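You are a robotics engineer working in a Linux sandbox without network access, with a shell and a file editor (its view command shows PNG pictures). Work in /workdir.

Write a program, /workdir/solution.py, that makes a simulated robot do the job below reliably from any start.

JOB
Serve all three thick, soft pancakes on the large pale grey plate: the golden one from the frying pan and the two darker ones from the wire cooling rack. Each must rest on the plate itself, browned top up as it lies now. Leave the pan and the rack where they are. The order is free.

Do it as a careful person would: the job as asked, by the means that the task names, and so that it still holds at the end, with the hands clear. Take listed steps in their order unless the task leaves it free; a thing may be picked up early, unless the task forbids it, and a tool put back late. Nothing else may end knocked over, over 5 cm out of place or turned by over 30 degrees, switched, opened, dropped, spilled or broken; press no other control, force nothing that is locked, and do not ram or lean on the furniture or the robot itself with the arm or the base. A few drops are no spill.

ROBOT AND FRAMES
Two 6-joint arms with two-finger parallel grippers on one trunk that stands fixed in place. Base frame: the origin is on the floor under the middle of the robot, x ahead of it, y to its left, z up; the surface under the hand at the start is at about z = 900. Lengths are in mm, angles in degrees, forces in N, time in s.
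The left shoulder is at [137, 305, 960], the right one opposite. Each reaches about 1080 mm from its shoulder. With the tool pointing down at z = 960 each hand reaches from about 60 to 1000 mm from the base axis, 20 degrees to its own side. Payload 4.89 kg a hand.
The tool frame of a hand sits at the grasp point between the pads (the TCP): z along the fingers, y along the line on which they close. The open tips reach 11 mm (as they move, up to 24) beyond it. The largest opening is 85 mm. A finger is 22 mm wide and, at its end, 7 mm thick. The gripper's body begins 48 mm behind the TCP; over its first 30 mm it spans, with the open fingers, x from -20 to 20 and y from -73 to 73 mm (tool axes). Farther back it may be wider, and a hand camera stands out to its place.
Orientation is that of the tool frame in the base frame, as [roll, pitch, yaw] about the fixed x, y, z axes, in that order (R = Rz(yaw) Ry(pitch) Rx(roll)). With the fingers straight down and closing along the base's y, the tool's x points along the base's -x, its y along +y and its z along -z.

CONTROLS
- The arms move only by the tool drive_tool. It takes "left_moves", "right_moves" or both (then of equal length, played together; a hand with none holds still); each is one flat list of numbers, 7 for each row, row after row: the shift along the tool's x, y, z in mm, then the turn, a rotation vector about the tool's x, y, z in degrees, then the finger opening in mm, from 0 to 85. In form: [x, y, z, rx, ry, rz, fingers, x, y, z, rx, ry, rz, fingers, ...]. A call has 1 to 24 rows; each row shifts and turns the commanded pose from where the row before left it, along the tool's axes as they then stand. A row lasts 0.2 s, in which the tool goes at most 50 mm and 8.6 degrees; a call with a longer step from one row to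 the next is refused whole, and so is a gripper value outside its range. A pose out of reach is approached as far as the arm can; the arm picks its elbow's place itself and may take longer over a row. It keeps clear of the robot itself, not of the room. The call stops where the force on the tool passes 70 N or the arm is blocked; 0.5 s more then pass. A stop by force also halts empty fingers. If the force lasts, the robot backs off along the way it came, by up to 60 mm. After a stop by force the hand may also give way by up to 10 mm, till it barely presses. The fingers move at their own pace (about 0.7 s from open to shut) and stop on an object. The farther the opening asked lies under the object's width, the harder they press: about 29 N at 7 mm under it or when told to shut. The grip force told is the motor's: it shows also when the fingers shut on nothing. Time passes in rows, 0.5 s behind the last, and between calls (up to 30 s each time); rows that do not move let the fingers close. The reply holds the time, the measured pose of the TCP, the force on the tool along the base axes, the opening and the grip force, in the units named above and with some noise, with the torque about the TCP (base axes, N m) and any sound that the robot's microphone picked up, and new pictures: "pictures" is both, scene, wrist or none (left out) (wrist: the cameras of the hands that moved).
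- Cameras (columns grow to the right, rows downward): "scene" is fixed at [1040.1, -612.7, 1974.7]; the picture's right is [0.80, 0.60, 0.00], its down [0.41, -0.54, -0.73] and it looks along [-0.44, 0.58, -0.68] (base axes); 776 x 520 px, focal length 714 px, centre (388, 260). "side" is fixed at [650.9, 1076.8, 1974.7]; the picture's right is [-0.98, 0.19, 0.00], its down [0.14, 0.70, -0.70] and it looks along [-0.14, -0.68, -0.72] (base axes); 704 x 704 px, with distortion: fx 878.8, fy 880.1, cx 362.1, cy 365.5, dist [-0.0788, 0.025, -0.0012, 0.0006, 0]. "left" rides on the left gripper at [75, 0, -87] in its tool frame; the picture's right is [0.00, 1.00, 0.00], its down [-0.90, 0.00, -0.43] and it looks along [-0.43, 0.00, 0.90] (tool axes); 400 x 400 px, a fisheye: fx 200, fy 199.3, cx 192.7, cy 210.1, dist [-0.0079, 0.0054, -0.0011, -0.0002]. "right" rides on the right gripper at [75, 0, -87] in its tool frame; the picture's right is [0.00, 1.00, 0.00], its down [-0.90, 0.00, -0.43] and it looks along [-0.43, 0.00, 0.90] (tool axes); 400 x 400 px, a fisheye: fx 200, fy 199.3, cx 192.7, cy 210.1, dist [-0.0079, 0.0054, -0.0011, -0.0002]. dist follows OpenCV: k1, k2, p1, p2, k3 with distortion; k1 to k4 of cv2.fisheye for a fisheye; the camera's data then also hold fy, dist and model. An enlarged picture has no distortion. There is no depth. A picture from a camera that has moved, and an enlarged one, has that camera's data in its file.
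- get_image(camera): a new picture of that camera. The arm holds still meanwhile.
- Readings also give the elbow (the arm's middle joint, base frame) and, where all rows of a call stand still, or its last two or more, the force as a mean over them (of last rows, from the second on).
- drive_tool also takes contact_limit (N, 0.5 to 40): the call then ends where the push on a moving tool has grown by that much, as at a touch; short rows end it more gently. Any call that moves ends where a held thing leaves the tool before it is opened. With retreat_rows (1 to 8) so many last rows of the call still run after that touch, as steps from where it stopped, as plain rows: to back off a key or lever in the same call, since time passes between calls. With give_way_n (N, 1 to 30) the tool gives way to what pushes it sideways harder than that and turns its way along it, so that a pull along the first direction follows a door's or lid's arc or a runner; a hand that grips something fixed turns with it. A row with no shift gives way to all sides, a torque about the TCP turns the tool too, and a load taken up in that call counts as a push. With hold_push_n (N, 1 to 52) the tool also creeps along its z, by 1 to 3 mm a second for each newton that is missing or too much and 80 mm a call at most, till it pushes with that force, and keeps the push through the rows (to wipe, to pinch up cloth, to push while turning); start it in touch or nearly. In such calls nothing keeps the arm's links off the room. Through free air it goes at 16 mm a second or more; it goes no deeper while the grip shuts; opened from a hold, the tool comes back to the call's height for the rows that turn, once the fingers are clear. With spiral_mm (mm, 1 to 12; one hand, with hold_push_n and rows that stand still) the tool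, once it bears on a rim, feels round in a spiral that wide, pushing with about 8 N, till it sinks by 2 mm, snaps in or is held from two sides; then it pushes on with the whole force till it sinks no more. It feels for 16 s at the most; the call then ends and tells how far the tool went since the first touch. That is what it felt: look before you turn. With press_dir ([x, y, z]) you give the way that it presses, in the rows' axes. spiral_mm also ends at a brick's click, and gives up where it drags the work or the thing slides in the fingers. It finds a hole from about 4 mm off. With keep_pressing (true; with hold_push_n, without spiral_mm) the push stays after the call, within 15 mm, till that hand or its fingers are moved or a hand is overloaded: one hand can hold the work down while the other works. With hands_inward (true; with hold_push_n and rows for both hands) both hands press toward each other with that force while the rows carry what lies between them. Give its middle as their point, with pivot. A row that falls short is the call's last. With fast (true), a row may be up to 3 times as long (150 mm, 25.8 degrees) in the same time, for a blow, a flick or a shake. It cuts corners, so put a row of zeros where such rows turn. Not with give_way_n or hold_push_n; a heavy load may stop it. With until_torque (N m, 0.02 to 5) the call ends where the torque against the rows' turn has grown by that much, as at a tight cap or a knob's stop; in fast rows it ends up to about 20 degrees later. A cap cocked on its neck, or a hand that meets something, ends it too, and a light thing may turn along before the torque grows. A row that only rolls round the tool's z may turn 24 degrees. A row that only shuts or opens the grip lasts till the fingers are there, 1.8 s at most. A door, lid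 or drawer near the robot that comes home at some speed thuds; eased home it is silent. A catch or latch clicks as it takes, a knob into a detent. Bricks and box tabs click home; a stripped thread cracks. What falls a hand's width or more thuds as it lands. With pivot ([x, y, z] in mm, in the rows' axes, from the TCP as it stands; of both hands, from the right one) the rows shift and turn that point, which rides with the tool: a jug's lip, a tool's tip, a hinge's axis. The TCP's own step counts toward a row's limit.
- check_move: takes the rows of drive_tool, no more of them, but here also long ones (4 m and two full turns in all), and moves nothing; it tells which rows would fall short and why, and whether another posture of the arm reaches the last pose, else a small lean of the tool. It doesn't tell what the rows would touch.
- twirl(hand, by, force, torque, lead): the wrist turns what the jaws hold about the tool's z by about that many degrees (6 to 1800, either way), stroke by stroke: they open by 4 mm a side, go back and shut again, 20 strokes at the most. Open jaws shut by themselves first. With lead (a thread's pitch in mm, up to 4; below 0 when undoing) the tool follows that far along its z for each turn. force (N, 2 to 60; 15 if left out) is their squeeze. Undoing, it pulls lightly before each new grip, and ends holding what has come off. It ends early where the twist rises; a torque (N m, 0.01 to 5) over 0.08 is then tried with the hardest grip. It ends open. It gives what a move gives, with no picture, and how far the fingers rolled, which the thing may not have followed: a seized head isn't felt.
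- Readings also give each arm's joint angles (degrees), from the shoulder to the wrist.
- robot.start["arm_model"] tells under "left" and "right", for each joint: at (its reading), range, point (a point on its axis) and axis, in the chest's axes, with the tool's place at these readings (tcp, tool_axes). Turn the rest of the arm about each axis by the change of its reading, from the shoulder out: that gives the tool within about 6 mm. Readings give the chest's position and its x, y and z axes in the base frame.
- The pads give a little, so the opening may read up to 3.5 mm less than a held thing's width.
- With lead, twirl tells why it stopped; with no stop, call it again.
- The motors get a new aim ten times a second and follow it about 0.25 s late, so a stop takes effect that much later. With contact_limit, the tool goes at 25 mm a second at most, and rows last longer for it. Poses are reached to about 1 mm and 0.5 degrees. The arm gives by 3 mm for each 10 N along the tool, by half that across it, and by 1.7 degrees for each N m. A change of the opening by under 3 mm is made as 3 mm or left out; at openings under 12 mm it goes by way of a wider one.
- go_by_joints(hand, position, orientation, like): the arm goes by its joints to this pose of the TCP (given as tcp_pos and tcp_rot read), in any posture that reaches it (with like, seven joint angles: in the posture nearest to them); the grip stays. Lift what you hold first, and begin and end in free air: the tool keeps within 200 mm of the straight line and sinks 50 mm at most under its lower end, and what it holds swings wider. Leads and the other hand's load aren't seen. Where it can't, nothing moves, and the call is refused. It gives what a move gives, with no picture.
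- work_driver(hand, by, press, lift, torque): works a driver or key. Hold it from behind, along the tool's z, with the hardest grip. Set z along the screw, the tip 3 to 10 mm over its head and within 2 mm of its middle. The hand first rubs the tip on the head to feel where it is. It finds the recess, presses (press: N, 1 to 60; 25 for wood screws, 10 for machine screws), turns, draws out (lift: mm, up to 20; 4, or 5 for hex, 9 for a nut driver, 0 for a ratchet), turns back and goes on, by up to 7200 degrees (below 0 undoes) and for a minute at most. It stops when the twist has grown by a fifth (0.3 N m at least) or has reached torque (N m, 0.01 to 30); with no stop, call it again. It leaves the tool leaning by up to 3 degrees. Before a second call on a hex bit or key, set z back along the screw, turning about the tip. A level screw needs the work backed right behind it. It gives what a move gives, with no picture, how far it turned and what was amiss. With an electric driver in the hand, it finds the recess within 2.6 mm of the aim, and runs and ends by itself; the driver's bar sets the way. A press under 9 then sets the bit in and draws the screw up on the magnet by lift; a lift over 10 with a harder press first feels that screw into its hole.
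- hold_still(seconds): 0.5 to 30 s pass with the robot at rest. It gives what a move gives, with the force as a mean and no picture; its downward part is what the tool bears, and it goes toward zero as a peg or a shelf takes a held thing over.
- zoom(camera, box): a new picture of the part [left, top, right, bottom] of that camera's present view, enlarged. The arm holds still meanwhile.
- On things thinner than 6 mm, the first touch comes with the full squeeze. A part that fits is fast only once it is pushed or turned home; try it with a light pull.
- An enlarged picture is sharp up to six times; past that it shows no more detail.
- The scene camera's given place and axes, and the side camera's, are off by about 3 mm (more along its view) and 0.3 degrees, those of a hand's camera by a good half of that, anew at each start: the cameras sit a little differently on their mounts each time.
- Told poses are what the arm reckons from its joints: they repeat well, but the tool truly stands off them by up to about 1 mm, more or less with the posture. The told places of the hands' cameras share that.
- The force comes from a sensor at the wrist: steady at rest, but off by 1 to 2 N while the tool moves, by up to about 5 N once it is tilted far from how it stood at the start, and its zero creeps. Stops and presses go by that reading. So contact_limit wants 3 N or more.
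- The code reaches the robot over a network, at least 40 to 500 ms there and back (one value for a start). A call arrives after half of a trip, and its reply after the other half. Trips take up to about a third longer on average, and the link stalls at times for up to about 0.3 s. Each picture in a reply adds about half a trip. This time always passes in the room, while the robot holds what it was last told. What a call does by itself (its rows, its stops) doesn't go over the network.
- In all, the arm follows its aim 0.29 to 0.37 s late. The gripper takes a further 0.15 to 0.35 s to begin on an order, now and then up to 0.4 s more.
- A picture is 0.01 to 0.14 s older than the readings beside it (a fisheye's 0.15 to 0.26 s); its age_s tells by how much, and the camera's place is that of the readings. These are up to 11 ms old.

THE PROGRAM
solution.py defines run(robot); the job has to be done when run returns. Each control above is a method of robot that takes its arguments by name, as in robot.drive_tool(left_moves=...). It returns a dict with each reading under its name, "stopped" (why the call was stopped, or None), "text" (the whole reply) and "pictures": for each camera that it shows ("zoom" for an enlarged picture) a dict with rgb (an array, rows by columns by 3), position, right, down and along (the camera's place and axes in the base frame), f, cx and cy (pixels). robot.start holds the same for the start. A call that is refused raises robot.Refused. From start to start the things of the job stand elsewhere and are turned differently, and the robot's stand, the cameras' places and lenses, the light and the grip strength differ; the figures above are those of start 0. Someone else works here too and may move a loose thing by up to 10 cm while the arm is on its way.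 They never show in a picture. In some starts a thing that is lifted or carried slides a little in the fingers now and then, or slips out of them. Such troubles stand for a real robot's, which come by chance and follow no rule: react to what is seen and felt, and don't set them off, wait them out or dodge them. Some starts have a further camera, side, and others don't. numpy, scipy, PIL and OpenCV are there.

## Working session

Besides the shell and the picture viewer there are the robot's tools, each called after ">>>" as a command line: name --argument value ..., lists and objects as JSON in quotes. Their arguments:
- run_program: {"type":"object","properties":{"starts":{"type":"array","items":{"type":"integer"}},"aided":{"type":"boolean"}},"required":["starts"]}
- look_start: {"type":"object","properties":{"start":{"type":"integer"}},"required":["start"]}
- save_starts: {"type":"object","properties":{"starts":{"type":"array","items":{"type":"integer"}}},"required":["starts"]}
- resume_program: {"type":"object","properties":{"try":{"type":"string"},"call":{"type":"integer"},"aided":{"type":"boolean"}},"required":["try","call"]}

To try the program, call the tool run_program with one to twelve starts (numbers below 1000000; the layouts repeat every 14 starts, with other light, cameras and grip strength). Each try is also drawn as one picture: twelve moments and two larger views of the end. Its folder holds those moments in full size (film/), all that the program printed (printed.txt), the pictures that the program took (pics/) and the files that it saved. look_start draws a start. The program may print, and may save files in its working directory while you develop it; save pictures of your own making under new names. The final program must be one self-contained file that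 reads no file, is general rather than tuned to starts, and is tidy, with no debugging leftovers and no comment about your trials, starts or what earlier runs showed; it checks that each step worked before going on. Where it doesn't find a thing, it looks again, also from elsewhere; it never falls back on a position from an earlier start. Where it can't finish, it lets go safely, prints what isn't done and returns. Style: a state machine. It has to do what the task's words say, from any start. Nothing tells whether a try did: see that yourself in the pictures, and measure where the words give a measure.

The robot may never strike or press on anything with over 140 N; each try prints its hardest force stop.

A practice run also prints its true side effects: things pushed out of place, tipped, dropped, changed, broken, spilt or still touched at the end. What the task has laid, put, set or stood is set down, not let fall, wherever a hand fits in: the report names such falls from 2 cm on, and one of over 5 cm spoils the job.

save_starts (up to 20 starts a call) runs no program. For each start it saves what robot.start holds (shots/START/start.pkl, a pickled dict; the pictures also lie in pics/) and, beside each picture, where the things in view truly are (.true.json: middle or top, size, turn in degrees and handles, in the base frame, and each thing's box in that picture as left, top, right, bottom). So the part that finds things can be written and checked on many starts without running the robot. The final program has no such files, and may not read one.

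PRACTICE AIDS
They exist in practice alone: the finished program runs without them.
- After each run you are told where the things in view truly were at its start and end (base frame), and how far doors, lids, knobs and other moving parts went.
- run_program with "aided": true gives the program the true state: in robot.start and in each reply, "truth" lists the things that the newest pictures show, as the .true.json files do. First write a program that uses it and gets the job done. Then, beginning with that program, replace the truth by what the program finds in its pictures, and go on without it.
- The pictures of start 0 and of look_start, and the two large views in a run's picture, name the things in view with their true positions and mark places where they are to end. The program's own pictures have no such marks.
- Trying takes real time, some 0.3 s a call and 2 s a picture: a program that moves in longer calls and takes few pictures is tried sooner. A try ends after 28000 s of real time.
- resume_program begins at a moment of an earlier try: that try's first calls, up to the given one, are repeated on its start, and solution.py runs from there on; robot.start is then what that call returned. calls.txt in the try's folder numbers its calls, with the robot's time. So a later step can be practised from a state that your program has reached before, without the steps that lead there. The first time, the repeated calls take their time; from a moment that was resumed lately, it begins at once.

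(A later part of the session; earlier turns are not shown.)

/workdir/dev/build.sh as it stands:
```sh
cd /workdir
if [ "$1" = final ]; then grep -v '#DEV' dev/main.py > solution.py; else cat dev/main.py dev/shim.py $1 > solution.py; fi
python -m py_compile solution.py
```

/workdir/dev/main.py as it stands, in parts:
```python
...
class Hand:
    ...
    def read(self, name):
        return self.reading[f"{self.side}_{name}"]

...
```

>>> run_program --starts '[1,2,5,6,7,8,9,10,11,12,13,14]' --aided true

```text
start 1: the program ran to its end; ended at 131 s after 80 calls; force stops 0; side effects: none; picture: runs/011_start1/film.png
truly, at the start (base frame, mm): large dark pancake middle [431.0, 41.0, 931.0]; serving plate middle [424.0, 373.0, 912.0], turned -95.0 degrees; golden pancake middle [799.0, 459.0, 960.0]; small dark pancake middle [430.0, -81.0, 929.0]; front right knob middle [627.0, 465.0, 916.0], turned to 0.0 degrees (shut 0.0, open 160.0); back right knob middle [627.0, 545.0, 916.0], turned to 0.0 degrees (shut 0.0, open 160.0); cooling rack middle [430.0, -20.0, 908.0], turned 0.0 degrees; back left knob middle [627.0, 625.0, 916.0], turned to 0.0 degrees (shut 0.0, open 160.0); front left knob middle [627.0, 705.0, 916.0], turned to 0.0 degrees (shut 0.0, open 160.0); oven temperature dial middle [287.0, 415.0, 806.0], turned to 0.0 degrees (shut 0.0, open 260.0)
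truly, at the end (base frame, mm): large dark pancake middle [399.0, 422.0, 924.0]; serving plate middle [424.0, 373.0, 912.0], turned -95.0 degrees; golden pancake middle [479.0, 373.0, 924.0]; small dark pancake middle [394.0, 328.0, 921.0]; front right knob middle [627.0, 465.0, 916.0], turned to 0.0 degrees (shut 0.0, open 160.0); back right knob middle [627.0, 545.0, 916.0], turned to 0.0 degrees (shut 0.0, open 160.0); back left knob middle [627.0, 625.0, 916.0], turned to 0.0 degrees (shut 0.0, open 160.0); oven temperature dial middle [287.0, 415.0, 806.0], turned to 0.0 degrees (shut 0.0, open 260.0); frying pan middle [892.0, 443.0, 977.0], turned -4.0 degrees; front left knob middle [627.0, 705.0, 916.0], turned to 0.0 degrees (shut 0.0, open 160.0)
truly, parts that move: front right knob turns from 0 (shut) to 160 (open) degrees: 0 at the start, 0 to 0 on the way, 0 at the end; back right knob turns from 0 (shut) to 160 (open) degrees: 0 at the start, 0 to 0 on the way, 0 at the end; back left knob turns from 0 (shut) to 160 (open) degrees: 0 at the start, 0 to 0 on the way, 0 at the end; front left knob turns from 0 (shut) to 160 (open) degrees: 0 at the start, 0 to 0 on the way, 0 at the end; oven temperature dial turns from 0 (shut) to 260 (open) degrees: 0 at the start, 0 to 0 on the way, 0 at the end; top kitchen unit drawer slides from 0 (shut) to 475 (open) mm: 0 at the start, 0 to 0 on the way, 0 at the end; oven mode dial turns from 0 (shut) to 270 (open) degrees: 0 at the start, 0 to 0 on the way, 0 at the end; oven door turns from 0 (shut) to 88 (open) degrees: -0 at the start, -0 to -0 on the way, -0 at the end
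All three pancakes lie side by side on the plate.

start 2: the program ran to its end; ended at 148 s after 84 calls; force stops 0; side effects: none; picture: runs/011_start2/film.png
truly, at the start (base frame, mm): large dark pancake middle [431.0, 91.0, 931.0]; serving plate middle [441.0, 437.0, 912.0], turned -83.0 degrees; golden pancake middle [799.0, 509.0, 960.0]; small dark pancake middle [430.0, -31.0, 929.0]; cooling rack middle [430.0, 30.0, 908.0], turned 0.0 degrees; back right knob middle [627.0, 595.0, 916.0], turned to 0.0 degrees (shut 0.0, open 160.0); back left knob middle [627.0, 675.0, 916.0], turned to 0.0 degrees (shut 0.0, open 160.0); front right knob middle [627.0, 515.0, 916.0], turned to 0.0 degrees (shut 0.0, open 160.0); butter pat middle [633.0, -180.0, 932.0]; bamboo board middle [712.0, -10.0, 909.0], turned -90.0 degrees; fork middle [700.0, -52.0, 929.0], turned -2.0 degrees; butter dish middle [635.0, -195.0, 928.0], turned -90.0 degrees; front left knob middle [627.0, 755.0, 916.0], turned to 0.0 degrees (shut 0.0, open 160.0); butter pat middle [638.0, -209.0, 932.0]; spoon middle [700.0, -95.0, 927.0], turned 1.0 degrees; top kitchen unit drawer middle [547.0, 58.0, 778.0], slid to 0.0 (shut 0.0, open 475.0)
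truly, at the end (base frame, mm): large dark pancake middle [409.0, 486.0, 925.0]; serving plate middle [441.0, 437.0, 912.0], turned -83.0 degrees; golden pancake middle [494.0, 438.0, 924.0]; small dark pancake middle [411.0, 388.0, 921.0]; front right knob middle [627.0, 515.0, 916.0], turned to 0.0 degrees (shut 0.0, open 160.0); back right knob middle [627.0, 595.0, 916.0], turned to 0.0 degrees (shut 0.0, open 160.0); back left knob middle [627.0, 675.0, 916.0], turned to 0.0 degrees (shut 0.0, open 160.0); frying pan middle [892.0, 493.0, 977.0], turned -4.0 degrees; oven temperature dial middle [287.0, 465.0, 806.0], turned to 0.0 degrees (shut 0.0, open 260.0); front left knob middle [627.0, 755.0, 916.0], turned to 0.0 degrees (shut 0.0, open 160.0); right pan support middle [882.0, 497.0, 921.0], turned -90.0 degrees
truly, parts that move: back right knob turns from 0 (shut) to 160 (open) degrees: 0 at the start, 0 to 0 on the way, 0 at the end; back left knob turns from 0 (shut) to 160 (open) degrees: 0 at the start, 0 to 0 on the way, 0 at the end; front right knob turns from 0 (shut) to 160 (open) degrees: 0 at the start, 0 to 0 on the way, 0 at the end; front left knob turns from 0 (shut) to 160 (open) degrees: 0 at the start, 0 to 0 on the way, 0 at the end; top kitchen unit drawer slides from 0 (shut) to 475 (open) mm: 0 at the start, 0 to 0 on the way, 0 at the end; oven temperature dial turns from 0 (shut) to 260 (open) degrees: 0 at the start, 0 to 0 on the way, 0 at the end; oven door turns from 0 (shut) to 88 (open) degrees: -0 at the start, -0 to -0 on the way, -0 at the end
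All three pancakes lie side by side on the plate.

start 5: the program ran to its end; ended at 131 s after 77 calls; force stops 0; side effects: none; picture: runs/011_start5/film.png
truly, at the start (base frame, mm): large dark pancake middle [481.0, 41.0, 931.0]; serving plate middle [461.0, 293.0, 912.0], turned -174.0 degrees; golden pancake middle [849.0, 459.0, 960.0]; small dark pancake middle [480.0, -81.0, 929.0]; cooling rack middle [480.0, -20.0, 908.0], turned 0.0 degrees; front right knob middle [677.0, 465.0, 916.0], turned to 0.0 degrees (shut 0.0, open 160.0); back right knob middle [677.0, 545.0, 916.0], turned to 0.0 degrees (shut 0.0, open 160.0); back left knob middle [677.0, 625.0, 916.0], turned to 0.0 degrees (shut 0.0, open 160.0); oven temperature dial middle [337.0, 415.0, 806.0], turned to 0.0 degrees (shut 0.0, open 260.0); front left knob middle [677.0, 705.0, 916.0], turned to 0.0 degrees (shut 0.0, open 160.0)
truly, at the end (base frame, mm): large dark pancake middle [435.0, 342.0, 924.0]; serving plate middle [461.0, 293.0, 912.0], turned -174.0 degrees; golden pancake middle [514.0, 297.0, 924.0]; small dark pancake middle [433.0, 246.0, 921.0]; front right knob middle [677.0, 465.0, 916.0], turned to 0.0 degrees (shut 0.0, open 160.0); back right knob middle [677.0, 545.0, 916.0], turned to 0.0 degrees (shut 0.0, open 160.0); cooling rack middle [480.0, -20.0, 908.0], turned 0.0 degrees; oven temperature dial middle [337.0, 415.0, 806.0], turned to 0.0 degrees (shut 0.0, open 260.0); back left knob middle [677.0, 625.0, 916.0], turned to 0.0 degrees (shut 0.0, open 160.0); frying pan middle [942.0, 443.0, 977.0], turned -4.0 degrees
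truly, parts that move: front right knob turns from 0 (shut) to 160 (open) degrees: 0 at the start, 0 to 0 on the way, 0 at the end; back right knob turns from 0 (shut) to 160 (open) degrees: 0 at the start, 0 to 0 on the way, 0 at the end; back left knob turns from 0 (shut) to 160 (open) degrees: 0 at the start, 0 to 0 on the way, 0 at the end; oven temperature dial turns from 0 (shut) to 260 (open) degrees: 0 at the start, 0 to 0 on the way, 0 at the end; front left knob turns from 0 (shut) to 160 (open) degrees: 0 at the start, 0 to 0 on the way, 0 at the end; top kitchen unit drawer slides from 0 (shut) to 475 (open) mm: 0 at the start, 0 to 0 on the way, 0 at the end; second kitchen unit drawer slides from 0 (shut) to 475 (open) mm: 0 at the start, 0 to 0 on the way, 0 at the end; oven mode dial turns from 0 (shut) to 270 (open) degrees: 0 at the start, 0 to 0 on the way, 0 at the end
All three pancakes lie side by side on the plate.

start 6: the program ran to its end; ended at 151 s after 79 calls; force stops 0; side effects: none; picture: runs/011_start6/film.png
truly, at the start (base frame, mm): large dark pancake middle [431.0, 41.0, 931.0]; serving plate middle [436.0, 506.0, 912.0], turned 9.0 degrees; golden pancake middle [799.0, 459.0, 960.0]; small dark pancake middle [430.0, -81.0, 929.0]; cooling rack middle [430.0, -20.0, 908.0], turned 0.0 degrees
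truly, at the end (base frame, mm): large dark pancake middle [412.0, 556.0, 924.0]; serving plate middle [436.0, 506.0, 912.0], turned 9.0 degrees; golden pancake middle [493.0, 506.0, 925.0]; small dark pancake middle [405.0, 461.0, 921.0]; front right knob middle [627.0, 465.0, 916.0], turned to 0.0 degrees (shut 0.0, open 160.0); back right knob middle [627.0, 545.0, 916.0], turned to 0.0 degrees (shut 0.0, open 160.0); back left knob middle [627.0, 625.0, 916.0], turned to 0.0 degrees (shut 0.0, open 160.0); front left knob middle [627.0, 705.0, 916.0], turned to 0.0 degrees (shut 0.0, open 160.0); frying pan middle [892.0, 443.0, 977.0], turned -4.0 degrees; small burner cap middle [775.0, 718.0, 923.0], turned -90.0 degrees; oven temperature dial middle [287.0, 415.0, 806.0], turned to 0.0 degrees (shut 0.0, open 260.0); right pan support middle [882.0, 447.0, 921.0], turned -90.0 degrees
truly, parts that move: back right knob turns from 0 (shut) to 160 (open) degrees: 0 at the start, 0 to 0 on the way, 0 at the end; front right knob turns from 0 (shut) to 160 (open) degrees: 0 at the start, 0 to 0 on the way, 0 at the end; back left knob turns from 0 (shut) to 160 (open) degrees: 0 at the start, 0 to 0 on the way, 0 at the end; front left knob turns from 0 (shut) to 160 (open) degrees: 0 at the start, 0 to 0 on the way, 0 at the end; oven temperature dial turns from 0 (shut) to 260 (open) degrees: 0 at the start, 0 to 0 on the way, 0 at the end; oven mode dial turns from 0 (shut) to 270 (open) degrees: 0 at the start, 0 to 0 on the way, 0 at the end; top kitchen unit drawer slides from 0 (shut) to 475 (open) mm: 0 at the start, 0 to 0 on the way, 0 at the end; oven door turns from 0 (shut) to 88 (open) degrees: -0 at the start, -0 to -0 on the way, -0 at the end
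All three pancakes lie side by side on the plate.

start 7: the program ran to its end; ended at 134 s after 77 calls; force stops 0; side effects: none; picture: runs/011_start7/film.png
truly, at the start (base frame, mm): large dark pancake middle [431.0, -9.0, 931.0]; serving plate middle [398.0, 373.0, 912.0], turned -86.0 degrees; golden pancake middle [799.0, 409.0, 960.0]; small dark pancake middle [430.0, -131.0, 929.0]; cooling rack middle [430.0, -70.0, 908.0], turned 0.0 degrees; front right knob middle [627.0, 415.0, 916.0], turned to 0.0 degrees (shut 0.0, open 160.0); back right knob middle [627.0, 495.0, 916.0], turned to 0.0 degrees (shut 0.0, open 160.0)
truly, at the end (base frame, mm): large dark pancake middle [369.0, 421.0, 924.0]; serving plate middle [398.0, 373.0, 912.0], turned -86.0 degrees; golden pancake middle [451.0, 378.0, 924.0]; small dark pancake middle [368.0, 327.0, 921.0]; front right knob middle [627.0, 415.0, 916.0], turned to 0.0 degrees (shut 0.0, open 160.0); back right knob middle [627.0, 495.0, 916.0], turned to 0.0 degrees (shut 0.0, open 160.0); back left knob middle [627.0, 575.0, 916.0], turned to 0.0 degrees (shut 0.0, open 160.0); oven temperature dial middle [287.0, 365.0, 806.0], turned to 0.0 degrees (shut 0.0, open 260.0); front left knob middle [627.0, 655.0, 916.0], turned to 0.0 degrees (shut 0.0, open 160.0); frying pan middle [892.0, 393.0, 977.0], turned -4.0 degrees
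truly, parts that move: front right knob turns from 0 (shut) to 160 (open) degrees: 0 at the start, 0 to 0 on the way, 0 at the end; back right knob turns from 0 (shut) to 160 (open) degrees: 0 at the start, 0 to 0 on the way, 0 at the end; back left knob turns from 0 (shut) to 160 (open) degrees: 0 at the start, 0 to 0 on the way, 0 at the end; oven temperature dial turns from 0 (shut) to 260 (open) degrees: 0 at the start, 0 to 0 on the way, 0 at the end; front left knob turns from 0 (shut) to 160 (open) degrees: 0 at the start, 0 to 0 on the way, 0 at the end; top kitchen unit drawer slides from 0 (shut) to 475 (open) mm: 0 at the start, 0 to 0 on the way, 0 at the end; oven mode dial turns from 0 (shut) to 270 (open) degrees: 0 at the start, 0 to 0 on the way, 0 at the end; oven door turns from 0 (shut) to 88 (open) degrees: -0 at the start, -0 to -0 on the way, -0 at the end
All three pancakes lie side by side on the plate.

start 8: the program ran to its end; ended at 162 s after 76 calls; force stops 0; side effects: none; picture: runs/011_start8/film.png
truly, at the start (base frame, mm): large dark pancake middle [481.0, 91.0, 931.0]; serving plate middle [463.0, 416.0, 912.0], turned -12.0 degrees; golden pancake middle [849.0, 509.0, 960.0]; small dark pancake middle [480.0, -31.0, 929.0]; cooling rack middle [480.0, 30.0, 908.0], turned 0.0 degrees; butter pat middle [683.0, -180.0, 932.0]; bamboo board middle [762.0, -10.0, 909.0], turned -90.0 degrees; front right knob middle [677.0, 515.0, 916.0], turned to 0.0 degrees (shut 0.0, open 160.0); fork middle [750.0, -52.0, 929.0], turned -2.0 degrees; butter dish middle [685.0, -195.0, 928.0], turned -90.0 degrees; back right knob middle [677.0, 595.0, 916.0], turned to 0.0 degrees (shut 0.0, open 160.0);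 butter pat middle [688.0, -209.0, 932.0]; top kitchen unit drawer middle [597.0, 58.0, 778.0], slid to 0.0 (shut 0.0, open 475.0); oven temperature dial middle [337.0, 465.0, 806.0], turned to 0.0 degrees (shut 0.0, open 260.0); spoon middle [750.0, -95.0, 927.0], turned 1.0 degrees; back left knob middle [677.0, 675.0, 916.0], turned to 0.0 degrees (shut 0.0, open 160.0)
truly, at the end (base frame, mm): large dark pancake middle [434.0, 463.0, 924.0]; serving plate middle [463.0, 416.0, 912.0], turned -12.0 degrees; golden pancake middle [519.0, 418.0, 924.0]; small dark pancake middle [437.0, 367.0, 921.0]; front right knob middle [677.0, 515.0, 916.0], turned to 0.0 degrees (shut 0.0, open 160.0); back right knob middle [677.0, 595.0, 916.0], turned to 0.0 degrees (shut 0.0, open 160.0); back left knob middle [677.0, 675.0, 916.0], turned to 0.0 degrees (shut 0.0, open 160.0); oven temperature dial middle [337.0, 465.0, 806.0], turned to 0.0 degrees (shut 0.0, open 260.0); frying pan middle [942.0, 493.0, 977.0], turned -4.0 degrees; front left knob middle [677.0, 755.0, 916.0], turned to 0.0 degrees (shut 0.0, open 160.0)
truly, parts that move: front right knob turns from 0 (shut) to 160 (open) degrees: 0 at the start, 0 to 0 on the way, 0 at the end; back right knob turns from 0 (shut) to 160 (open) degrees: 0 at the start, 0 to 0 on the way, 0 at the end; top kitchen unit drawer slides from 0 (shut) to 475 (open) mm: 0 at the start, 0 to 0 on the way, 0 at the end; oven temperature dial turns from 0 (shut) to 260 (open) degrees: 0 at the start, 0 to 0 on the way, 0 at the end; back left knob turns from 0 (shut) to 160 (open) degrees: 0 at the start, 0 to 0 on the way, 0 at the end; front left knob turns from 0 (shut) to 160 (open) degrees: 0 at the start, 0 to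 0 on the way, 0 at the end; oven mode dial turns from 0 (shut) to 270 (open) degrees: 0 at the start, 0 to 0 on the way, 0 at the end; oven door turns from 0 (shut) to 88 (open) degrees: -0 at the start, -0 to -0 on the way, -0 at the end
All three pancakes lie side by side on the plate.

start 9: the program ran to its end; ended at 124 s after 76 calls; force stops 0; side effects: none; picture: runs/011_start9/film.png
truly, at the start (base frame, mm): large dark pancake middle [531.0, 41.0, 931.0]; serving plate middle [544.0, 462.0, 912.0], turned -142.0 degrees; golden pancake middle [899.0, 459.0, 960.0]; small dark pancake middle [530.0, -81.0, 929.0]; cooling rack middle [530.0, -20.0, 908.0], turned 0.0 degrees; oven temperature dial middle [387.0, 415.0, 806.0], turned to 0.0 degrees (shut 0.0, open 260.0); butter pat middle [733.0, -231.0, 932.0]; butter dish middle [735.0, -245.0, 928.0], turned -90.0 degrees; top kitchen unit drawer middle [647.0, 8.0, 778.0], slid to 0.0 (shut 0.0, open 475.0); bamboo board middle [812.0, -60.0, 909.0], turned -90.0 degrees; butter pat middle [738.0, -260.0, 932.0]; fork middle [800.0, -102.0, 929.0], turned -2.0 degrees; front right knob middle [727.0, 465.0, 916.0], turned to 0.0 degrees (shut 0.0, open 160.0); back right knob middle [727.0, 545.0, 916.0], turned to 0.0 degrees (shut 0.0, open 160.0)
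truly, at the end (base frame, mm): large dark pancake middle [518.0, 511.0, 924.0]; serving plate middle [544.0, 462.0, 912.0], turned -142.0 degrees; golden pancake middle [597.0, 468.0, 924.0]; small dark pancake middle [514.0, 416.0, 921.0]; front right knob middle [727.0, 465.0, 916.0], turned to 0.0 degrees (shut 0.0, open 160.0); back right knob middle [727.0, 545.0, 916.0], turned to 0.0 degrees (shut 0.0, open 160.0); back left knob middle [727.0, 625.0, 916.0], turned to 0.0 degrees (shut 0.0, open 160.0); front left knob middle [727.0, 705.0, 916.0], turned to 0.0 degrees (shut 0.0, open 160.0); frying pan middle [992.0, 443.0, 977.0], turned -4.0 degrees; oven temperature dial middle [387.0, 415.0, 806.0], turned to 0.0 degrees (shut 0.0, open 260.0); small burner cap middle [875.0, 718.0, 923.0], turned -90.0 degrees; right pan support middle [982.0, 447.0, 921.0], turned -90.0 degrees
truly, parts that move: oven temperature dial turns from 0 (shut) to 260 (open) degrees: 0 at the start, 0 to 0 on the way, 0 at the end; top kitchen unit drawer slides from 0 (shut) to 475 (open) mm: 0 at the start, 0 to 0 on the way, 0 at the end; front right knob turns from 0 (shut) to 160 (open) degrees: 0 at the start, 0 to 0 on the way, 0 at the end; back right knob turns from 0 (shut) to 160 (open) degrees: 0 at the start, 0 to 0 on the way, 0 at the end; back left knob turns from 0 (shut) to 160 (open) degrees: 0 at the start, 0 to 0 on the way, 0 at the end; front left knob turns from 0 (shut) to 160 (open) degrees: 0 at the start, 0 to 0 on the way, 0 at the end; oven mode dial turns from 0 (shut) to 270 (open) degrees: 0 at the start, 0 to 0 on the way, 0 at the end; oven door turns from 0 (shut) to 88 (open) degrees: -0 at the start, -0 to -0 on the way, -0 at the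 end
All three pancakes lie side by side on the plate.

start 10: the program ran to its end; ended at 155 s after 77 calls; force stops 0; side effects: none; picture: runs/011_start10/film.png
truly, at the start (base frame, mm): large dark pancake middle [431.0, 41.0, 931.0]; serving plate middle [441.0, 390.0, 912.0], turned 24.0 degrees; golden pancake middle [799.0, 459.0, 960.0]; small dark pancake middle [430.0, -81.0, 929.0]; cooling rack middle [430.0, -20.0, 908.0], turned 0.0 degrees; front right knob middle [627.0, 465.0, 916.0], turned to 0.0 degrees (shut 0.0, open 160.0); back right knob middle [627.0, 545.0, 916.0], turned to 0.0 degrees (shut 0.0, open 160.0); back left knob middle [627.0, 625.0, 916.0], turned to 0.0 degrees (shut 0.0, open 160.0); front left knob middle [627.0, 705.0, 916.0], turned to 0.0 degrees (shut 0.0, open 160.0)
truly, at the end (base frame, mm): large dark pancake middle [412.0, 435.0, 923.0]; serving plate middle [441.0, 390.0, 912.0], turned 24.0 degrees; golden pancake middle [498.0, 388.0, 925.0]; small dark pancake middle [412.0, 340.0, 921.0]; front right knob middle [627.0, 465.0, 916.0], turned to 0.0 degrees (shut 0.0, open 160.0); back right knob middle [627.0, 545.0, 916.0], turned to 0.0 degrees (shut 0.0, open 160.0); back left knob middle [627.0, 625.0, 916.0], turned to 0.0 degrees (shut 0.0, open 160.0); frying pan middle [892.0, 443.0, 977.0], turned -4.0 degrees; front left knob middle [627.0, 705.0, 916.0], turned to 0.0 degrees (shut 0.0, open 160.0); oven temperature dial middle [287.0, 415.0, 806.0], turned to 0.0 degrees (shut 0.0, open 260.0); right pan support middle [882.0, 447.0, 921.0], turned -90.0 degrees
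truly, parts that move: front right knob turns from 0 (shut) to 160 (open) degrees: 0 at the start, 0 to 0 on the way, 0 at the end; back right knob turns from 0 (shut) to 160 (open) degrees: 0 at the start, 0 to 0 on the way, 0 at the end; back left knob turns from 0 (shut) to 160 (open) degrees: 0 at the start, 0 to 0 on the way, 0 at the end; front left knob turns from 0 (shut) to 160 (open) degrees: 0 at the start, 0 to 0 on the way, 0 at the end; oven temperature dial turns from 0 (shut) to 260 (open) degrees: 0 at the start, 0 to 0 on the way, 0 at the end; top kitchen unit drawer slides from 0 (shut) to 475 (open) mm: 0 at the start, 0 to 0 on the way, 0 at the end; oven mode dial turns from 0 (shut) to 270 (open) degrees: 0 at the start, 0 to 0 on the way, 0 at the end; oven door turns from 0 (shut) to 88 (open) degrees: -0 at the start, -0 to -0 on the way, -0 at the end
All three pancakes lie side by side on the plate.

start 11: the program ran to its end; ended at 126 s after 77 calls; force stops 0; side effects: none; picture: runs/011_start11/film.png
truly, at the start (base frame, mm): large dark pancake middle [531.0, 41.0, 931.0]; serving plate middle [522.0, 365.0, 912.0], turned 63.0 degrees; golden pancake middle [899.0, 459.0, 960.0]; small dark pancake middle [530.0, -81.0, 929.0]; cooling rack middle [530.0, -20.0, 908.0], turned 0.0 degrees; oven temperature dial middle [387.0, 415.0, 806.0], turned to 0.0 degrees (shut 0.0, open 260.0)
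truly, at the end (base frame, mm): large dark pancake middle [495.0, 413.0, 924.0]; serving plate middle [522.0, 365.0, 912.0], turned 63.0 degrees; golden pancake middle [573.0, 369.0, 924.0]; small dark pancake middle [492.0, 317.0, 921.0]; front right knob middle [727.0, 465.0, 916.0], turned to 0.0 degrees (shut 0.0, open 160.0); back right knob middle [727.0, 545.0, 916.0], turned to 0.0 degrees (shut 0.0, open 160.0); back left knob middle [727.0, 625.0, 916.0], turned to 0.0 degrees (shut 0.0, open 160.0); oven temperature dial middle [387.0, 415.0, 806.0], turned to 0.0 degrees (shut 0.0, open 260.0); frying pan middle [992.0, 443.0, 977.0], turned -4.0 degrees; front left knob middle [727.0, 705.0, 916.0], turned to 0.0 degrees (shut 0.0, open 160.0)
truly, parts that move: oven temperature dial turns from 0 (shut) to 260 (open) degrees: 0 at the start, 0 to 0 on the way, 0 at the end; front right knob turns from 0 (shut) to 160 (open) degrees: 0 at the start, 0 to 0 on the way, 0 at the end; back right knob turns from 0 (shut) to 160 (open) degrees: 0 at the start, 0 to 0 on the way, 0 at the end; back left knob turns from 0 (shut) to 160 (open) degrees: 0 at the start, 0 to 0 on the way, 0 at the end; front left knob turns from 0 (shut) to 160 (open) degrees: 0 at the start, 0 to 0 on the way, 0 at the end; top kitchen unit drawer slides from 0 (shut) to 475 (open) mm: 0 at the start, 0 to 0 on the way, 0 at the end; second kitchen unit drawer slides from 0 (shut) to 475 (open) mm: 0 at the start, 0 to 0 on the way, 0 at the end; oven mode dial turns from 0 (shut) to 270 (open) degrees: 0 at the start, 0 to 0 on the way, 0 at the end
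All three pancakes lie side by side on the plate.

start 12: the program ran to its end; ended at 140 s after 77 calls; force stops 0; side effects: none; picture: runs/011_start12/film.png
truly, at the start (base frame, mm): large dark pancake middle [431.0, 41.0, 931.0]; serving plate middle [498.0, 366.0, 912.0], turned 82.0 degrees; golden pancake middle [799.0, 459.0, 960.0]; small dark pancake middle [430.0, -81.0, 929.0]; cooling rack middle [430.0, -20.0, 908.0], turned 0.0 degrees; front right knob middle [627.0, 465.0, 916.0], turned to 0.0 degrees (shut 0.0, open 160.0); butter pat middle [633.0, -231.0, 932.0]; back right knob middle [627.0, 545.0, 916.0], turned to 0.0 degrees (shut 0.0, open 160.0)
truly, at the end (base frame, mm): large dark pancake middle [472.0, 414.0, 924.0]; serving plate middle [498.0, 366.0, 912.0], turned 82.0 degrees; golden pancake middle [552.0, 366.0, 924.0]; small dark pancake middle [470.0, 319.0, 921.0]; front right knob middle [627.0, 465.0, 916.0], turned to 0.0 degrees (shut 0.0, open 160.0); back right knob middle [627.0, 545.0, 916.0], turned to 0.0 degrees (shut 0.0, open 160.0); frying pan middle [892.0, 443.0, 977.0], turned -4.0 degrees; back left knob middle [627.0, 625.0, 916.0], turned to 0.0 degrees (shut 0.0, open 160.0); right pan support middle [882.0, 447.0, 921.0], turned -90.0 degrees; front left knob middle [627.0, 705.0, 916.0], turned to 0.0 degrees (shut 0.0, open 160.0); oven temperature dial middle [287.0, 415.0, 806.0], turned to 0.0 degrees (shut 0.0, open 260.0)
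truly, parts that move: front right knob turns from 0 (shut) to 160 (open) degrees: 0 at the start, 0 to 0 on the way, 0 at the end; back right knob turns from 0 (shut) to 160 (open) degrees: 0 at the start, 0 to 0 on the way, 0 at the end; back left knob turns from 0 (shut) to 160 (open) degrees: 0 at the start, 0 to 0 on the way, 0 at the end; front left knob turns from 0 (shut) to 160 (open) degrees: 0 at the start, 0 to 0 on the way, 0 at the end; oven temperature dial turns from 0 (shut) to 260 (open) degrees: 0 at the start, 0 to 0 on the way, 0 at the end; top kitchen unit drawer slides from 0 (shut) to 475 (open) mm: 0 at the start, 0 to 0 on the way, 0 at the end; oven mode dial turns from 0 (shut) to 270 (open) degrees: 0 at the start, 0 to 0 on the way, 0 at the end
All three pancakes lie side by side on the plate.

start 13: the program ran to its end; ended at 138 s after 75 calls; force stops 0; side effects: none; picture: runs/011_start13/film.png
truly, at the start (base frame, mm): large dark pancake middle [431.0, 91.0, 931.0]; serving plate middle [444.0, 510.0, 912.0], turned 98.0 degrees; golden pancake middle [799.0, 509.0, 960.0]; small dark pancake middle [430.0, -31.0, 929.0]; cooling rack middle [430.0, 30.0, 908.0], turned 0.0 degrees; butter pat middle [633.0, -181.0, 932.0]; butter dish middle [635.0, -195.0, 928.0], turned -90.0 degrees; butter pat middle [638.0, -210.0, 932.0]; bamboo board middle [712.0, -10.0, 909.0], turned -90.0 degrees; fork middle [700.0, -52.0, 929.0], turned -2.0 degrees; front right knob middle [627.0, 515.0, 916.0], turned to 0.0 degrees (shut 0.0, open 160.0); spoon middle [700.0, -95.0, 927.0], turned 1.0 degrees; top kitchen unit drawer middle [547.0, 58.0, 778.0], slid to 0.0 (shut 0.0, open 475.0)
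truly, at the end (base frame, mm): large dark pancake middle [417.0, 558.0, 924.0]; serving plate middle [444.0, 510.0, 912.0], turned 98.0 degrees; golden pancake middle [496.0, 510.0, 924.0]; small dark pancake middle [415.0, 462.0, 921.0]; front right knob middle [627.0, 515.0, 916.0], turned to 0.0 degrees (shut 0.0, open 160.0); back right knob middle [627.0, 595.0, 916.0], turned to 0.0 degrees (shut 0.0, open 160.0); back left knob middle [627.0, 675.0, 916.0], turned to 0.0 degrees (shut 0.0, open 160.0); front left knob middle [627.0, 755.0, 916.0], turned to 0.0 degrees (shut 0.0, open 160.0); frying pan middle [892.0, 493.0, 977.0], turned -4.0 degrees; oven temperature dial middle [287.0, 465.0, 806.0], turned to 0.0 degrees (shut 0.0, open 260.0); small burner cap middle [775.0, 768.0, 923.0], turned -90.0 degrees; right pan support middle [882.0, 497.0, 921.0], turned -90.0 degrees
truly, parts that move: front right knob turns from 0 (shut) to 160 (open) degrees: 0 at the start, 0 to 0 on the way, 0 at the end; top kitchen unit drawer slides from 0 (shut) to 475 (open) mm: 0 at the start, 0 to 0 on the way, 0 at the end; back right knob turns from 0 (shut) to 160 (open) degrees: 0 at the start, 0 to 0 on the way, 0 at the end; back left knob turns from 0 (shut) to 160 (open) degrees: 0 at the start, 0 to 0 on the way, 0 at the end; front left knob turns from 0 (shut) to 160 (open) degrees: 0 at the start, 0 to 0 on the way, 0 at the end; oven temperature dial turns from 0 (shut) to 260 (open) degrees: 0 at the start, 0 to 0 on the way, 0 at the end; oven mode dial turns from 0 (shut) to 270 (open) degrees: 0 at the start, 0 to 0 on the way, 0 at the end; second kitchen unit drawer slides from 0 (shut) to 475 (open) mm: 0 at the start, 0 to 0 on the way, 0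 at the end
All three pancakes lie side by side on the plate.

start 14: the program ran to its end; ended at 141 s after 77 calls; force stops 0; side effects: none; picture: runs/011_start14/film.png
truly, at the start (base frame, mm): large dark pancake middle [431.0, -9.0, 931.0]; serving plate middle [428.0, 381.0, 912.0], turned 102.0 degrees; golden pancake middle [799.0, 409.0, 960.0]; small dark pancake middle [430.0, -131.0, 929.0]; back left knob middle [627.0, 575.0, 916.0], turned to 0.0 degrees (shut 0.0, open 160.0); back right knob middle [627.0, 495.0, 916.0], turned to 0.0 degrees (shut 0.0, open 160.0); front left knob middle [627.0, 655.0, 916.0], turned to 0.0 degrees (shut 0.0, open 160.0); front right knob middle [627.0, 415.0, 916.0], turned to 0.0 degrees (shut 0.0, open 160.0); small burner cap middle [775.0, 668.0, 923.0], turned -90.0 degrees; cooling rack middle [430.0, -70.0, 908.0], turned 0.0 degrees; frying pan middle [892.0, 393.0, 977.0], turned -4.0 degrees
truly, at the end (base frame, mm): large dark pancake middle [399.0, 430.0, 924.0]; serving plate middle [428.0, 381.0, 912.0], turned 102.0 degrees; golden pancake middle [485.0, 382.0, 925.0]; small dark pancake middle [399.0, 336.0, 921.0]; front right knob middle [627.0, 415.0, 916.0], turned to 0.0 degrees (shut 0.0, open 160.0); back right knob middle [627.0, 495.0, 916.0], turned to 0.0 degrees (shut 0.0, open 160.0); back left knob middle [627.0, 575.0, 916.0], turned to 0.0 degrees (shut 0.0, open 160.0); front left knob middle [627.0, 655.0, 916.0], turned to 0.0 degrees (shut 0.0, open 160.0); frying pan middle [892.0, 393.0, 977.0], turned -4.0 degrees; oven temperature dial middle [287.0, 365.0, 806.0], turned to 0.0 degrees (shut 0.0, open 260.0); right pan support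 middle [882.0, 397.0, 921.0], turned -90.0 degrees
truly, parts that move: back left knob turns from 0 (shut) to 160 (open) degrees: 0 at the start, 0 to 0 on the way, 0 at the end; back right knob turns from 0 (shut) to 160 (open) degrees: 0 at the start, 0 to 0 on the way, 0 at the end; front left knob turns from 0 (shut) to 160 (open) degrees: 0 at the start, 0 to 0 on the way, 0 at the end; front right knob turns from 0 (shut) to 160 (open) degrees: 0 at the start, 0 to 0 on the way, 0 at the end; oven temperature dial turns from 0 (shut) to 260 (open) degrees: 0 at the start, 0 to 0 on the way, 0 at the end; top kitchen unit drawer slides from 0 (shut) to 475 (open) mm: 0 at the start, 0 to 0 on the way, 0 at the end; second kitchen unit drawer slides from 0 (shut) to 475 (open) mm: 0 at the start, 0 to 0 on the way, 0 at the end; oven mode dial turns from 0 (shut) to 270 (open) degrees: 0 at the start, 0 to 0 on the way, 0 at the end
All three pancakes lie side by side on the plate.
```

```bash
cd /workdir && cat > dev/summ.py <<'E'
import sys,re,numpy as np
for d in sys.argv[1:]:
    L=open(d+'/log.txt').read().split('\n')
    st=[l[3:] for l in L if l.startswith('==')]
    ab={'MAKE_ROOM':'M','CHECK_PLATE':'P','CHOOSE':'c','APPROACH':'A','CALIBRATE':'K','MEASURE':'m','STRADDLE':'s','GRIP':'g','CARRY':'y','AIM':'a','SET_DOWN':'D','FINISH':'F'}
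    seq=''.join(ab.get(s,'<'+s+'>') for s in st)
    cur=None; arcs=[]; gf=[]; fl=[]; w=[]; rel=[]; T={}; plate=[]
    for l in L:
        if l.startswith('=='): cur=l[3:]
        elif l.startswith('plate') and cur=='AIM': arcs.append('/'.join(l.split(']')[1].split()))
        elif l.startswith('floor'): a=l.split(); fl.append(round(float(a[1])-float(a[3]),1))
        elif l.startswith('pick'): w.append('/'.join(l.split(']')[1].split()))
        for n,v in re.findall(r'(large|small|golde|servi|cooli|fryin)\[([^\]]*)\]',l):
            T[n]=np.array(eval(v))
            if n in('servi','cooli','fryin'): plate.append(n[0]+str(T[n][:2].tolist()))
        m=re.match(r'\s+\d+ t\S+ (\[[^\]]*\]).* gf (\S+)',l)
        if m and cur in('CARRY','AIM'): gf.append(float(m[2]))
        if m and cur=='CARRY':
            p=np.array(eval(m[1])); 
            c=[(np.linalg.norm(T[n][:2]-p[:2]),n) for n in('large','small','golde') if n in T]
            if c:
                n=min(c)[1]; r=n[0]+str(np.round(T[n][:3]-p).astype(int).tolist()).replace(' ','')
                if rel and rel[-1][0]==n[0]: rel[-1]=r
                else: rel.append(r)
    print(d.split('/')[-1],seq,'| arcs',*arcs,'| gfmin',min(gf,default=0),'| dfloor',*fl,'| pick',*w,'|',*rel,'|',*(plate if len(plate)>3 else []))
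E
python dev/summ.py runs/011_*
```

```text
011_start1 MPcAKmsgyaDPcAmsgyaDPcAmsgyaDPF | arcs 240/113.4 216/113.6 156/112.9 | gfmin 0.8 | dfloor 2.9 8.1 2.6 | pick 45.0/88.7 42.0/79.3 0.0/85.2 | l[1,1,-9] s[-1,0,-12] g[-2,2,-7] |
011_start10 MPcAKmsgyaDPcAmsgyaDPcAmsgyaDPF | arcs 213/112.9 219/113.7 144/113.3 | gfmin 1.0 | dfloor 2.4 8.2 2.9 | pick 54.0/88.4 39.0/78.9 0.0/85.2 | l[-2,0,-9] s[-1,0,-14] g[4,-1,-7] |
011_start11 MPcAKmsgyaDPcAmsgyaDPcAmsgyaDPF | arcs 213/116.7 219/116.5 162/114.3 | gfmin 1.0 | dfloor -0.5 3.2 -0.8 | pick 45.0/88.4 39.0/78.7 0.0/85.8 | l[1,1,-9] s[-1,-2,-13] g[-1,3,-7] | s[522, 365] f[992, 443] c[530, -20] c[529, -21]
011_start12 MPcAKmsgyaDPcAmsgyaDPcAmsgyaDPF | arcs 225/112.1 201/113.0 153/112.5 | gfmin 0.9 | dfloor 3.8 10.9 4.0 | pick 45.0/88.4 39.0/79.7 0.0/85.0 | l[0,2,-9] s[0,0,-14] g[-2,2,-7] |
011_start13 MPcAKmsgyaDPcAmsgyaDPcAmsgyaDPF | arcs 240/111.9 216/112.7 174/112.5 | gfmin 0.4 | dfloor 4.9 10.0 5.6 | pick 48.0/89.0 18.0/79.6 0.0/85.2 | l[1,1,-8] s[0,0,-12] g[-2,2,-7] |
011_start14 MPcAKmsgyaDPcAmsgyaDPcAmsgyaDPF | arcs 219/112.1 216/112.9 162/112.6 | gfmin 0.6 | dfloor 5.1 11.0 3.2 | pick 48.0/88.4 18.0/79.6 0.0/84.2 | l[-1,1,-10] s[-1,-1,-13] g[0,2,-7] |
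011_start2 MPcAKmsgyaDPcAmsgyaDPcAmsgyaDPF | arcs 240/113.7 204/113.8 138/113.2 180/116.1 150/113.1 | gfmin 0.8 | dfloor 3.1 7.6 3.4 | pick 63.0/88.7 39.0/79.2 171.0/85.9 | l[-2,2,-9] s[-3,-2,-13] g[0,-2,-7] |
011_start5 MPcAKmsgyaDPcAmsgyaDPcAmsgyaDPF | arcs 252/115.2 225/115.4 195/113.3 | gfmin 0.8 | dfloor -0.7 6.5 1.4 | pick 51.0/87.8 39.0/79.3 0.0/85.8 | l[0,2,-9] s[-1,1,-14] g[-4,2,-7] |
011_start6 MPcAKmsgyaDPcAmsgyaDPcAmsgyaDPF | arcs 246/112.4 213/113.0 183/113.0 | gfmin 0.7 | dfloor 2.9 7.5 3.4 | pick 48.0/88.0 39.0/78.7 0.0/85.0 | l[0,2,-8] s[-2,-2,-11] g[0,2,-6] |
011_start7 MPcAKmsgyaDPcAmsgyaDPcAmsgyaDPF | arcs 222/113.2 207/113.8 186/112.0 | gfmin 0.3 | dfloor 2.1 9.6 2.3 | pick 45.0/88.2 39.0/79.7 0.0/84.8 | l[-1,0,-10] s[-1,0,-14] g[0,2,-8] |
011_start8 MPcAKmsgyaDPcAmsgyaDPcAmsgyaDPF | arcs 204/116.9 213/117.1 165/114.5 | gfmin 0.6 | dfloor -0.9 4.9 -0.3 | pick 63.0/88.2 42.0/79.7 0.0/85.5 | l[-2,0,-10] s[-1,0,-14] g[3,-2,-7] |
011_start9 MPcAKmsgyaDPcAmsgyaDPcAmsgyaDPF | arcs 234/113.8 201/114.6 195/112.3 | gfmin 0.5 | dfloor 2.4 6.4 4.1 | pick 45.0/88.9 39.0/79.4 0.0/86.2 | l[1,-1,-9] s[-2,-1,-13] g[-1,2,-6] |
```

```bash
cd /workdir && sed -n '/== MEASURE/,$p' runs/011_start7/log.txt | sed -n 40,80p; sed -n 38,48p runs/011_start7/calls.txt | cut -c1-200; cat dev/lib.py | head -60; python - <<'E'
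import pickle
for s in range(0,60):
    d=pickle.load(open(f'/workdir/shots/{s}/start.pkl','rb'))
    print(s, 'side' in d['pictures'], end='; ')
E
```

```text
  34 t60.8 [431.9, -49.3, 1060.7] q6 128.8 Fz -0.5 w 85.1 gf 0.0  
  35 get_image left 
== MEASURE
  36 zoom left 
  37 t66.3 [429.1, -128.5, 1045.5] q6 -6.6 Fz -0.4 w 85.1 gf 0.0  
  38 zoom left 
top_z 939.4 gap 0.2
pick [ 429.9 -128.8] 39.0 79.7
== STRADDLE
  39 t69.0 [430.5, -128.9, 964.2] q6 -6.6 Fz 0.0 w 85.1 gf 0.1  
  40 t71.8 [430.3, -129.6, 927.4] q6 -6.6 Fz -0.5 w 85.1 gf 0.0  
  41 t73.1 [430.8, -129.5, 927.0] q6 -6.6 Fz 0.2 w 85.1 gf 0.3  stopped in row 3 (left hand): the force on the tool changed by as much as was asked; the commanded pose now li
floor 916.0 expected 906.4
== GRIP
  42 t74.7 [430.5, -129.3, 931.1] q6 -7.1 Fz -0.1 w 77.1 gf 0.1  
  43 t76.3 [430.4, -129.4, 934.0] q6 -7.1 Fz 0.1 w 68.5 gf 0.2  
  44 t77.9 [430.3, -129.5, 936.3] q6 -7.1 Fz -0.1 w 59.2 gf 1.5  small[430, -131, 929, 945] 
  45 t79.8 [430.3, -129.5, 957.8] q6 -7.0 Fz -0.8 w 58.9 gf 1.1  small[430, -131, 947, 963] 
== CARRY
  46 t81.4 [430.3, -129.4, 982.5] q6 -7.0 Fz -1.6 w 58.9 gf 0.3  small[430, -130, 970, 987] 
  47 t86.0 [367.8, 325.5, 979.7] q6 -127.5 Fz -1.0 w 58.9 gf 0.9  small[367, 325, 966, 984] 
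== AIM
  48 get_image left 
plate [397.1 374.5] 207 113.8
aim offsets [array([-27.4,  47.3])]
== SET_DOWN
  49 t89.1 [369.7, 326.0, 932.1] q6 -127.5 Fz -0.4 w 58.9 gf 1.3  small[368, 326, 922, 939] 
  50 t90.7 [369.8, 326.0, 931.9] q6 -127.3 Fz -0.4 w 84.8 gf 0.1  small[368, 327, 921, 939] 
  51 t93.5 [368.8, 325.8, 1059.7] q6 -127.5 Fz -0.8 w 84.8 gf 0.0  
== CHECK_PLATE
  52 t94.6 [358.6, 309.3, 1060.7] q6 -124.4 Fz 0.0 w 84.8 gf 0.1  
  53 get_image left 
plate [397.1 374.1] 294 114.6
offsets [array([-27.3,  47.8]), array([-27.4, -42.3])] served 2
== CHOOSE
sightings [array([795.3, 409.3])]
== APPROACH
  54 t98.1 [795.0, 332.7, 1057.9] q6 -93.6 Fz -0.4 w 84.8 gf 0.2  
  55 get_image left 
== MEASURE
  56 zoom left 
38 66.5 s zoom
39 69.0 s drive_tool
40 71.8 s drive_tool
41 73.1 s drive_tool
42 74.7 s drive_tool
43 76.3 s drive_tool
44 77.9 s drive_tool
45 79.8 s drive_tool
46 81.4 s drive_tool
47 86.0 s drive_tool
48 86.2 s get_image
import numpy as np, pickle, cv2
from scipy.spatial.transform import Rotation as Rot
DOWN=np.diag([-1.,1,-1])
def rz(a): return Rot.from_euler('z',a,degrees=True).as_matrix()
def rx(a): return Rot.from_euler('x',a,degrees=True).as_matrix()
def ry(a): return Rot.from_euler('y',a,degrees=True).as_matrix()
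def down(a=0): return rz(a)@DOWN
class Bot:
    def __init__(s,robot):
        s.r=robot; s.last=robot.start; s.T={}; s.note(robot.start); s.n=0
        s.w={h:min(85,robot.start[h+'_width']) for h in('left','right')}
        s.cmd={h:s.pose(h) for h in s.w}
    def note(s,rep):
        if 'left_tcp_pos' in rep: s.last=rep
        t=rep.get('truth')
        if t:
            for x in (t['things'] if isinstance(t,dict) else t): s.T[x['name']]=x
        return rep
    def pose(s,h):
        return np.array(s.last[h+'_tcp_pos']),Rot.from_euler('xyz',s.last[h+'_tcp_rot'],degrees=True).as_matrix()
    def rows(s,h,p,R,w,n):
        p0,R0=s.cmd[h]; out=[]
        rv=Rot.from_matrix(R0.T@R).as_rotvec()/n; d=(np.array(p)-p0)/n; Rk=R0
        for k in range(n):
            out.append([*(Rk.T@d),*np.degrees(rv),w]); Rk=Rk@Rot.from_rotvec(rv).as_matrix()
        s.cmd[h]=(np.array(p,float),R); s.w[h]=w
        return out
    def count(s,h,p,R,step,turn):
        p0,R0=s.cmd[h]
        return max(1,int(np.ceil(max(np.linalg.norm(p-p0)/step,np.degrees(Rot.from_matrix(R0.T@R).magnitude())/turn))))
    def go(s,h,p=None,R=None,w=None,step=40,turn=8,n=1,**kw):
        return s.go2({h:(p,R,w)},step,turn,n,**kw)
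    def go2(s,goals,step=40,turn=8,n=1,**kw):
        g={h:(s.cmd[h][0] if p is None else np.array(p,float),s.cmd[h][1] if R is None else R,s.w[h] if w is None else w) for h,(p,R,w) in goals.items()}
        n=max([n]+[s.count(h,p,R,step,turn) for h,(p,R,w) in g.items()])
        rows={h:s.rows(h,*g[h],n) for h in g}
        pics=kw.pop('pictures',None)
        for i in range(0,n,24):
            k=dict(kw)
            if pics and i+24>=n: k['pictures']=pics
            rep=s.note(s.r.drive_tool(**{h+'_moves':[float(v) for r in rows[h][i:i+24] for v in r] for h in g},**k))
            if rep['stopped']:
                print('STOPPED',rep['stopped'])
                for h in g: s.cmd[h]=s.pose(h)
                break
        return rep
    def show(s,h,tag=''):
        l=s.last; print(tag,h,'t',l['clock'],l[h+'_tcp_pos'],l[h+'_tcp_rot'],'F',l[h+'_ft_force'],'T',l[h+'_ft_torque'],'w',l[h+'_width'],'gf',l[h+'_finger_force'])
    def save(s,name,rep):
        pickle.dump(dict(rep),open(f'{name}.pkl','wb'))
    def img(s,cam,name):
        rep=s.note(s.r.get_image(camera=cam)); s.save(name,rep); return rep
    def zoomat(s,cam,p,size,name,pic=None):
        c=pic or s.cams[cam]
        u=project(c,np.array([p]))[0]; k=size*c['f']/np.linalg.norm(np.array(p)-c['position'])/2
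        H,W=c['rgb'].shape[:2]
        box=[max(0,u[0]-k),max(0,u[1]-k),min(W,u[0]+k),min(H,u[1]+k)]
        try:
            rep=s.note(s.r.zoom(camera=cam,box=[int(round(v)) for v in box]))
        except s.r.Refused as e:
0 True; 1 True; 2 True; 3 True; 4 True; 5 True; 6 True; 7 True; 8 True; 9 True; 10 True; 11 True; 12 True; 13 True; 14 True; 15 True; 16 True; 17 True; 18 True; 19 True; 20 True; 21 True; 22 True; 23 True; 24 True; 25 True; 26 True; 27 True; 28 True; 29 True; 30 True; 31 True; 32 True; 33 True; 34 True; 35 True; 36 True; 37 True; 38 True; 39 True; 40 True; 41 True; 42 True; 43 True; 44 True; 45 True; 46 True; 47 True; 48 True; 49 True; 50 True; 51 True; 52 True; 53 True; 54 True; 55 True; 56 True; 57 True; 58 True; 59 True; 
```

```bash
cd /workdir && cat > /tmp/x1.py <<'E'
def tr(robot):
    rep = robot.get_image(camera="left")
    return [(x["centre"], x.get("top_z"), x.get("size")) for x in rep["truth"] if "small dark" in x["name"]]
def run(robot):
    for i in range(8):
        print(tr(robot))
        r = robot.hold_still(seconds=6)
        print(r["clock"], r["left_tcp_pos"], r["left_width"], r["left_finger_force"], r["left_ft_force"])
E
sh dev/build.sh /tmp/x1.py
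```

```text
(no output)
```

>>> resume_program --try "011_start7" --call 45 --aided true

```text
start 7: the program ran to its end; ended at 135 s after 16 calls; force stops 0; side effects: pancake is still touched; picture: runs/012_start7/film.png
truly, at the start (base frame, mm): large dark pancake middle [431.0, -9.0, 931.0]; serving plate middle [398.0, 373.0, 912.0], turned -86.0 degrees; golden pancake middle [799.0, 409.0, 960.0]; small dark pancake middle [430.0, -131.0, 929.0]; cooling rack middle [430.0, -70.0, 908.0], turned 0.0 degrees; front right knob middle [627.0, 415.0, 916.0], turned to 0.0 degrees (shut 0.0, open 160.0); back right knob middle [627.0, 495.0, 916.0], turned to 0.0 degrees (shut 0.0, open 160.0)
truly, at the end (base frame, mm): large dark pancake middle [369.0, 421.0, 924.0]; serving plate middle [398.0, 373.0, 912.0], turned -86.0 degrees; golden pancake middle [799.0, 409.0, 960.0]; small dark pancake middle [430.0, -130.0, 944.0]; cooling rack middle [430.0, -70.0, 908.0], turned 0.0 degrees; top kitchen unit drawer middle [547.0, -42.0, 778.0], slid to 0.0 (shut 0.0, open 475.0); butter pat middle [633.0, -281.0, 932.0]; butter dish middle [635.0, -295.0, 928.0], turned -90.0 degrees; butter pat middle [638.0, -310.0, 932.0]; bamboo board middle [712.0, -110.0, 909.0], turned -90.0 degrees; fork middle [700.0, -152.0, 929.0], turned -2.0 degrees; spoon middle [700.0, -195.0, 927.0], turned 1.0 degrees; second kitchen unit drawer middle [547.0, -42.0, 635.0], slid to 0.0 (shut 0.0, open 475.0); syrup jug middle [775.0, -295.0, 958.0], turned 110.0 degrees
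truly, parts that move: front right knob turns from 0 (shut) to 160 (open) degrees: 0 at the start, 0 to 0 on the way, 0 at the end; back right knob turns from 0 (shut) to 160 (open) degrees: 0 at the start, 0 to 0 on the way, 0 at the end; back left knob turns from 0 (shut) to 160 (open) degrees: 0 at the start, 0 to 0 on the way, 0 at the end; oven temperature dial turns from 0 (shut) to 260 (open) degrees: 0 at the start, 0 to 0 on the way, 0 at the end; front left knob turns from 0 (shut) to 160 (open) degrees: 0 at the start, 0 to 0 on the way, 0 at the end; top kitchen unit drawer slides from 0 (shut) to 475 (open) mm: 0 at the start, 0 to 0 on the way, 0 at the end; oven mode dial turns from 0 (shut) to 270 (open) degrees: 0 at the start, 0 to 0 on the way, 0 at the end; oven door turns from 0 (shut) to 88 (open) degrees: -0 at the start, -0 to -0 on the way, -0 at the end
[([430.0, -131.0, 946.0], 963.0, None)]
86.7 [430.4, -129.4, 957.7] 58.9 1.1 [0.5, 0.1, -1.0]
[([430.0, -130.0, 944.0], 962.0, None)]
93.5 [430.4, -129.4, 957.7] 58.9 0.7 [0.6, 0.0, -1.0]
[([430.0, -130.0, 944.0], 962.0, None)]
100.5 [430.4, -129.4, 957.7] 58.9 1.0 [1.0, 0.5, -0.8]
[([430.0, -130.0, 944.0], 962.0, None)]
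107.3 [430.4, -129.4, 957.7] 58.9 0.9 [0.2, 0.3, -1.0]
[([430.0, -130.0, 944.0], 962.0, None)]
114.2 [430.4, -129.4, 957.7] 58.9 0.8 [0.7, 0.2, -1.2]
[([430.0, -130.0, 944.0], 962.0, None)]
121.1 [430.4, -129.4, 957.7] 58.9 0.9 [0.6, 0.1, -0.8]
[([430.0, -130.0, 944.0], 962.0, None)]
128.0 [430.4, -129.4, 957.7] 58.9 0.8 [0.5, 0.0, -0.9]
[([430.0, -130.0, 944.0], 962.0, None)]
134.9 [430.4, -129.4, 957.7] 58.9 1.2 [0.6, 0.0, -0.9]
```

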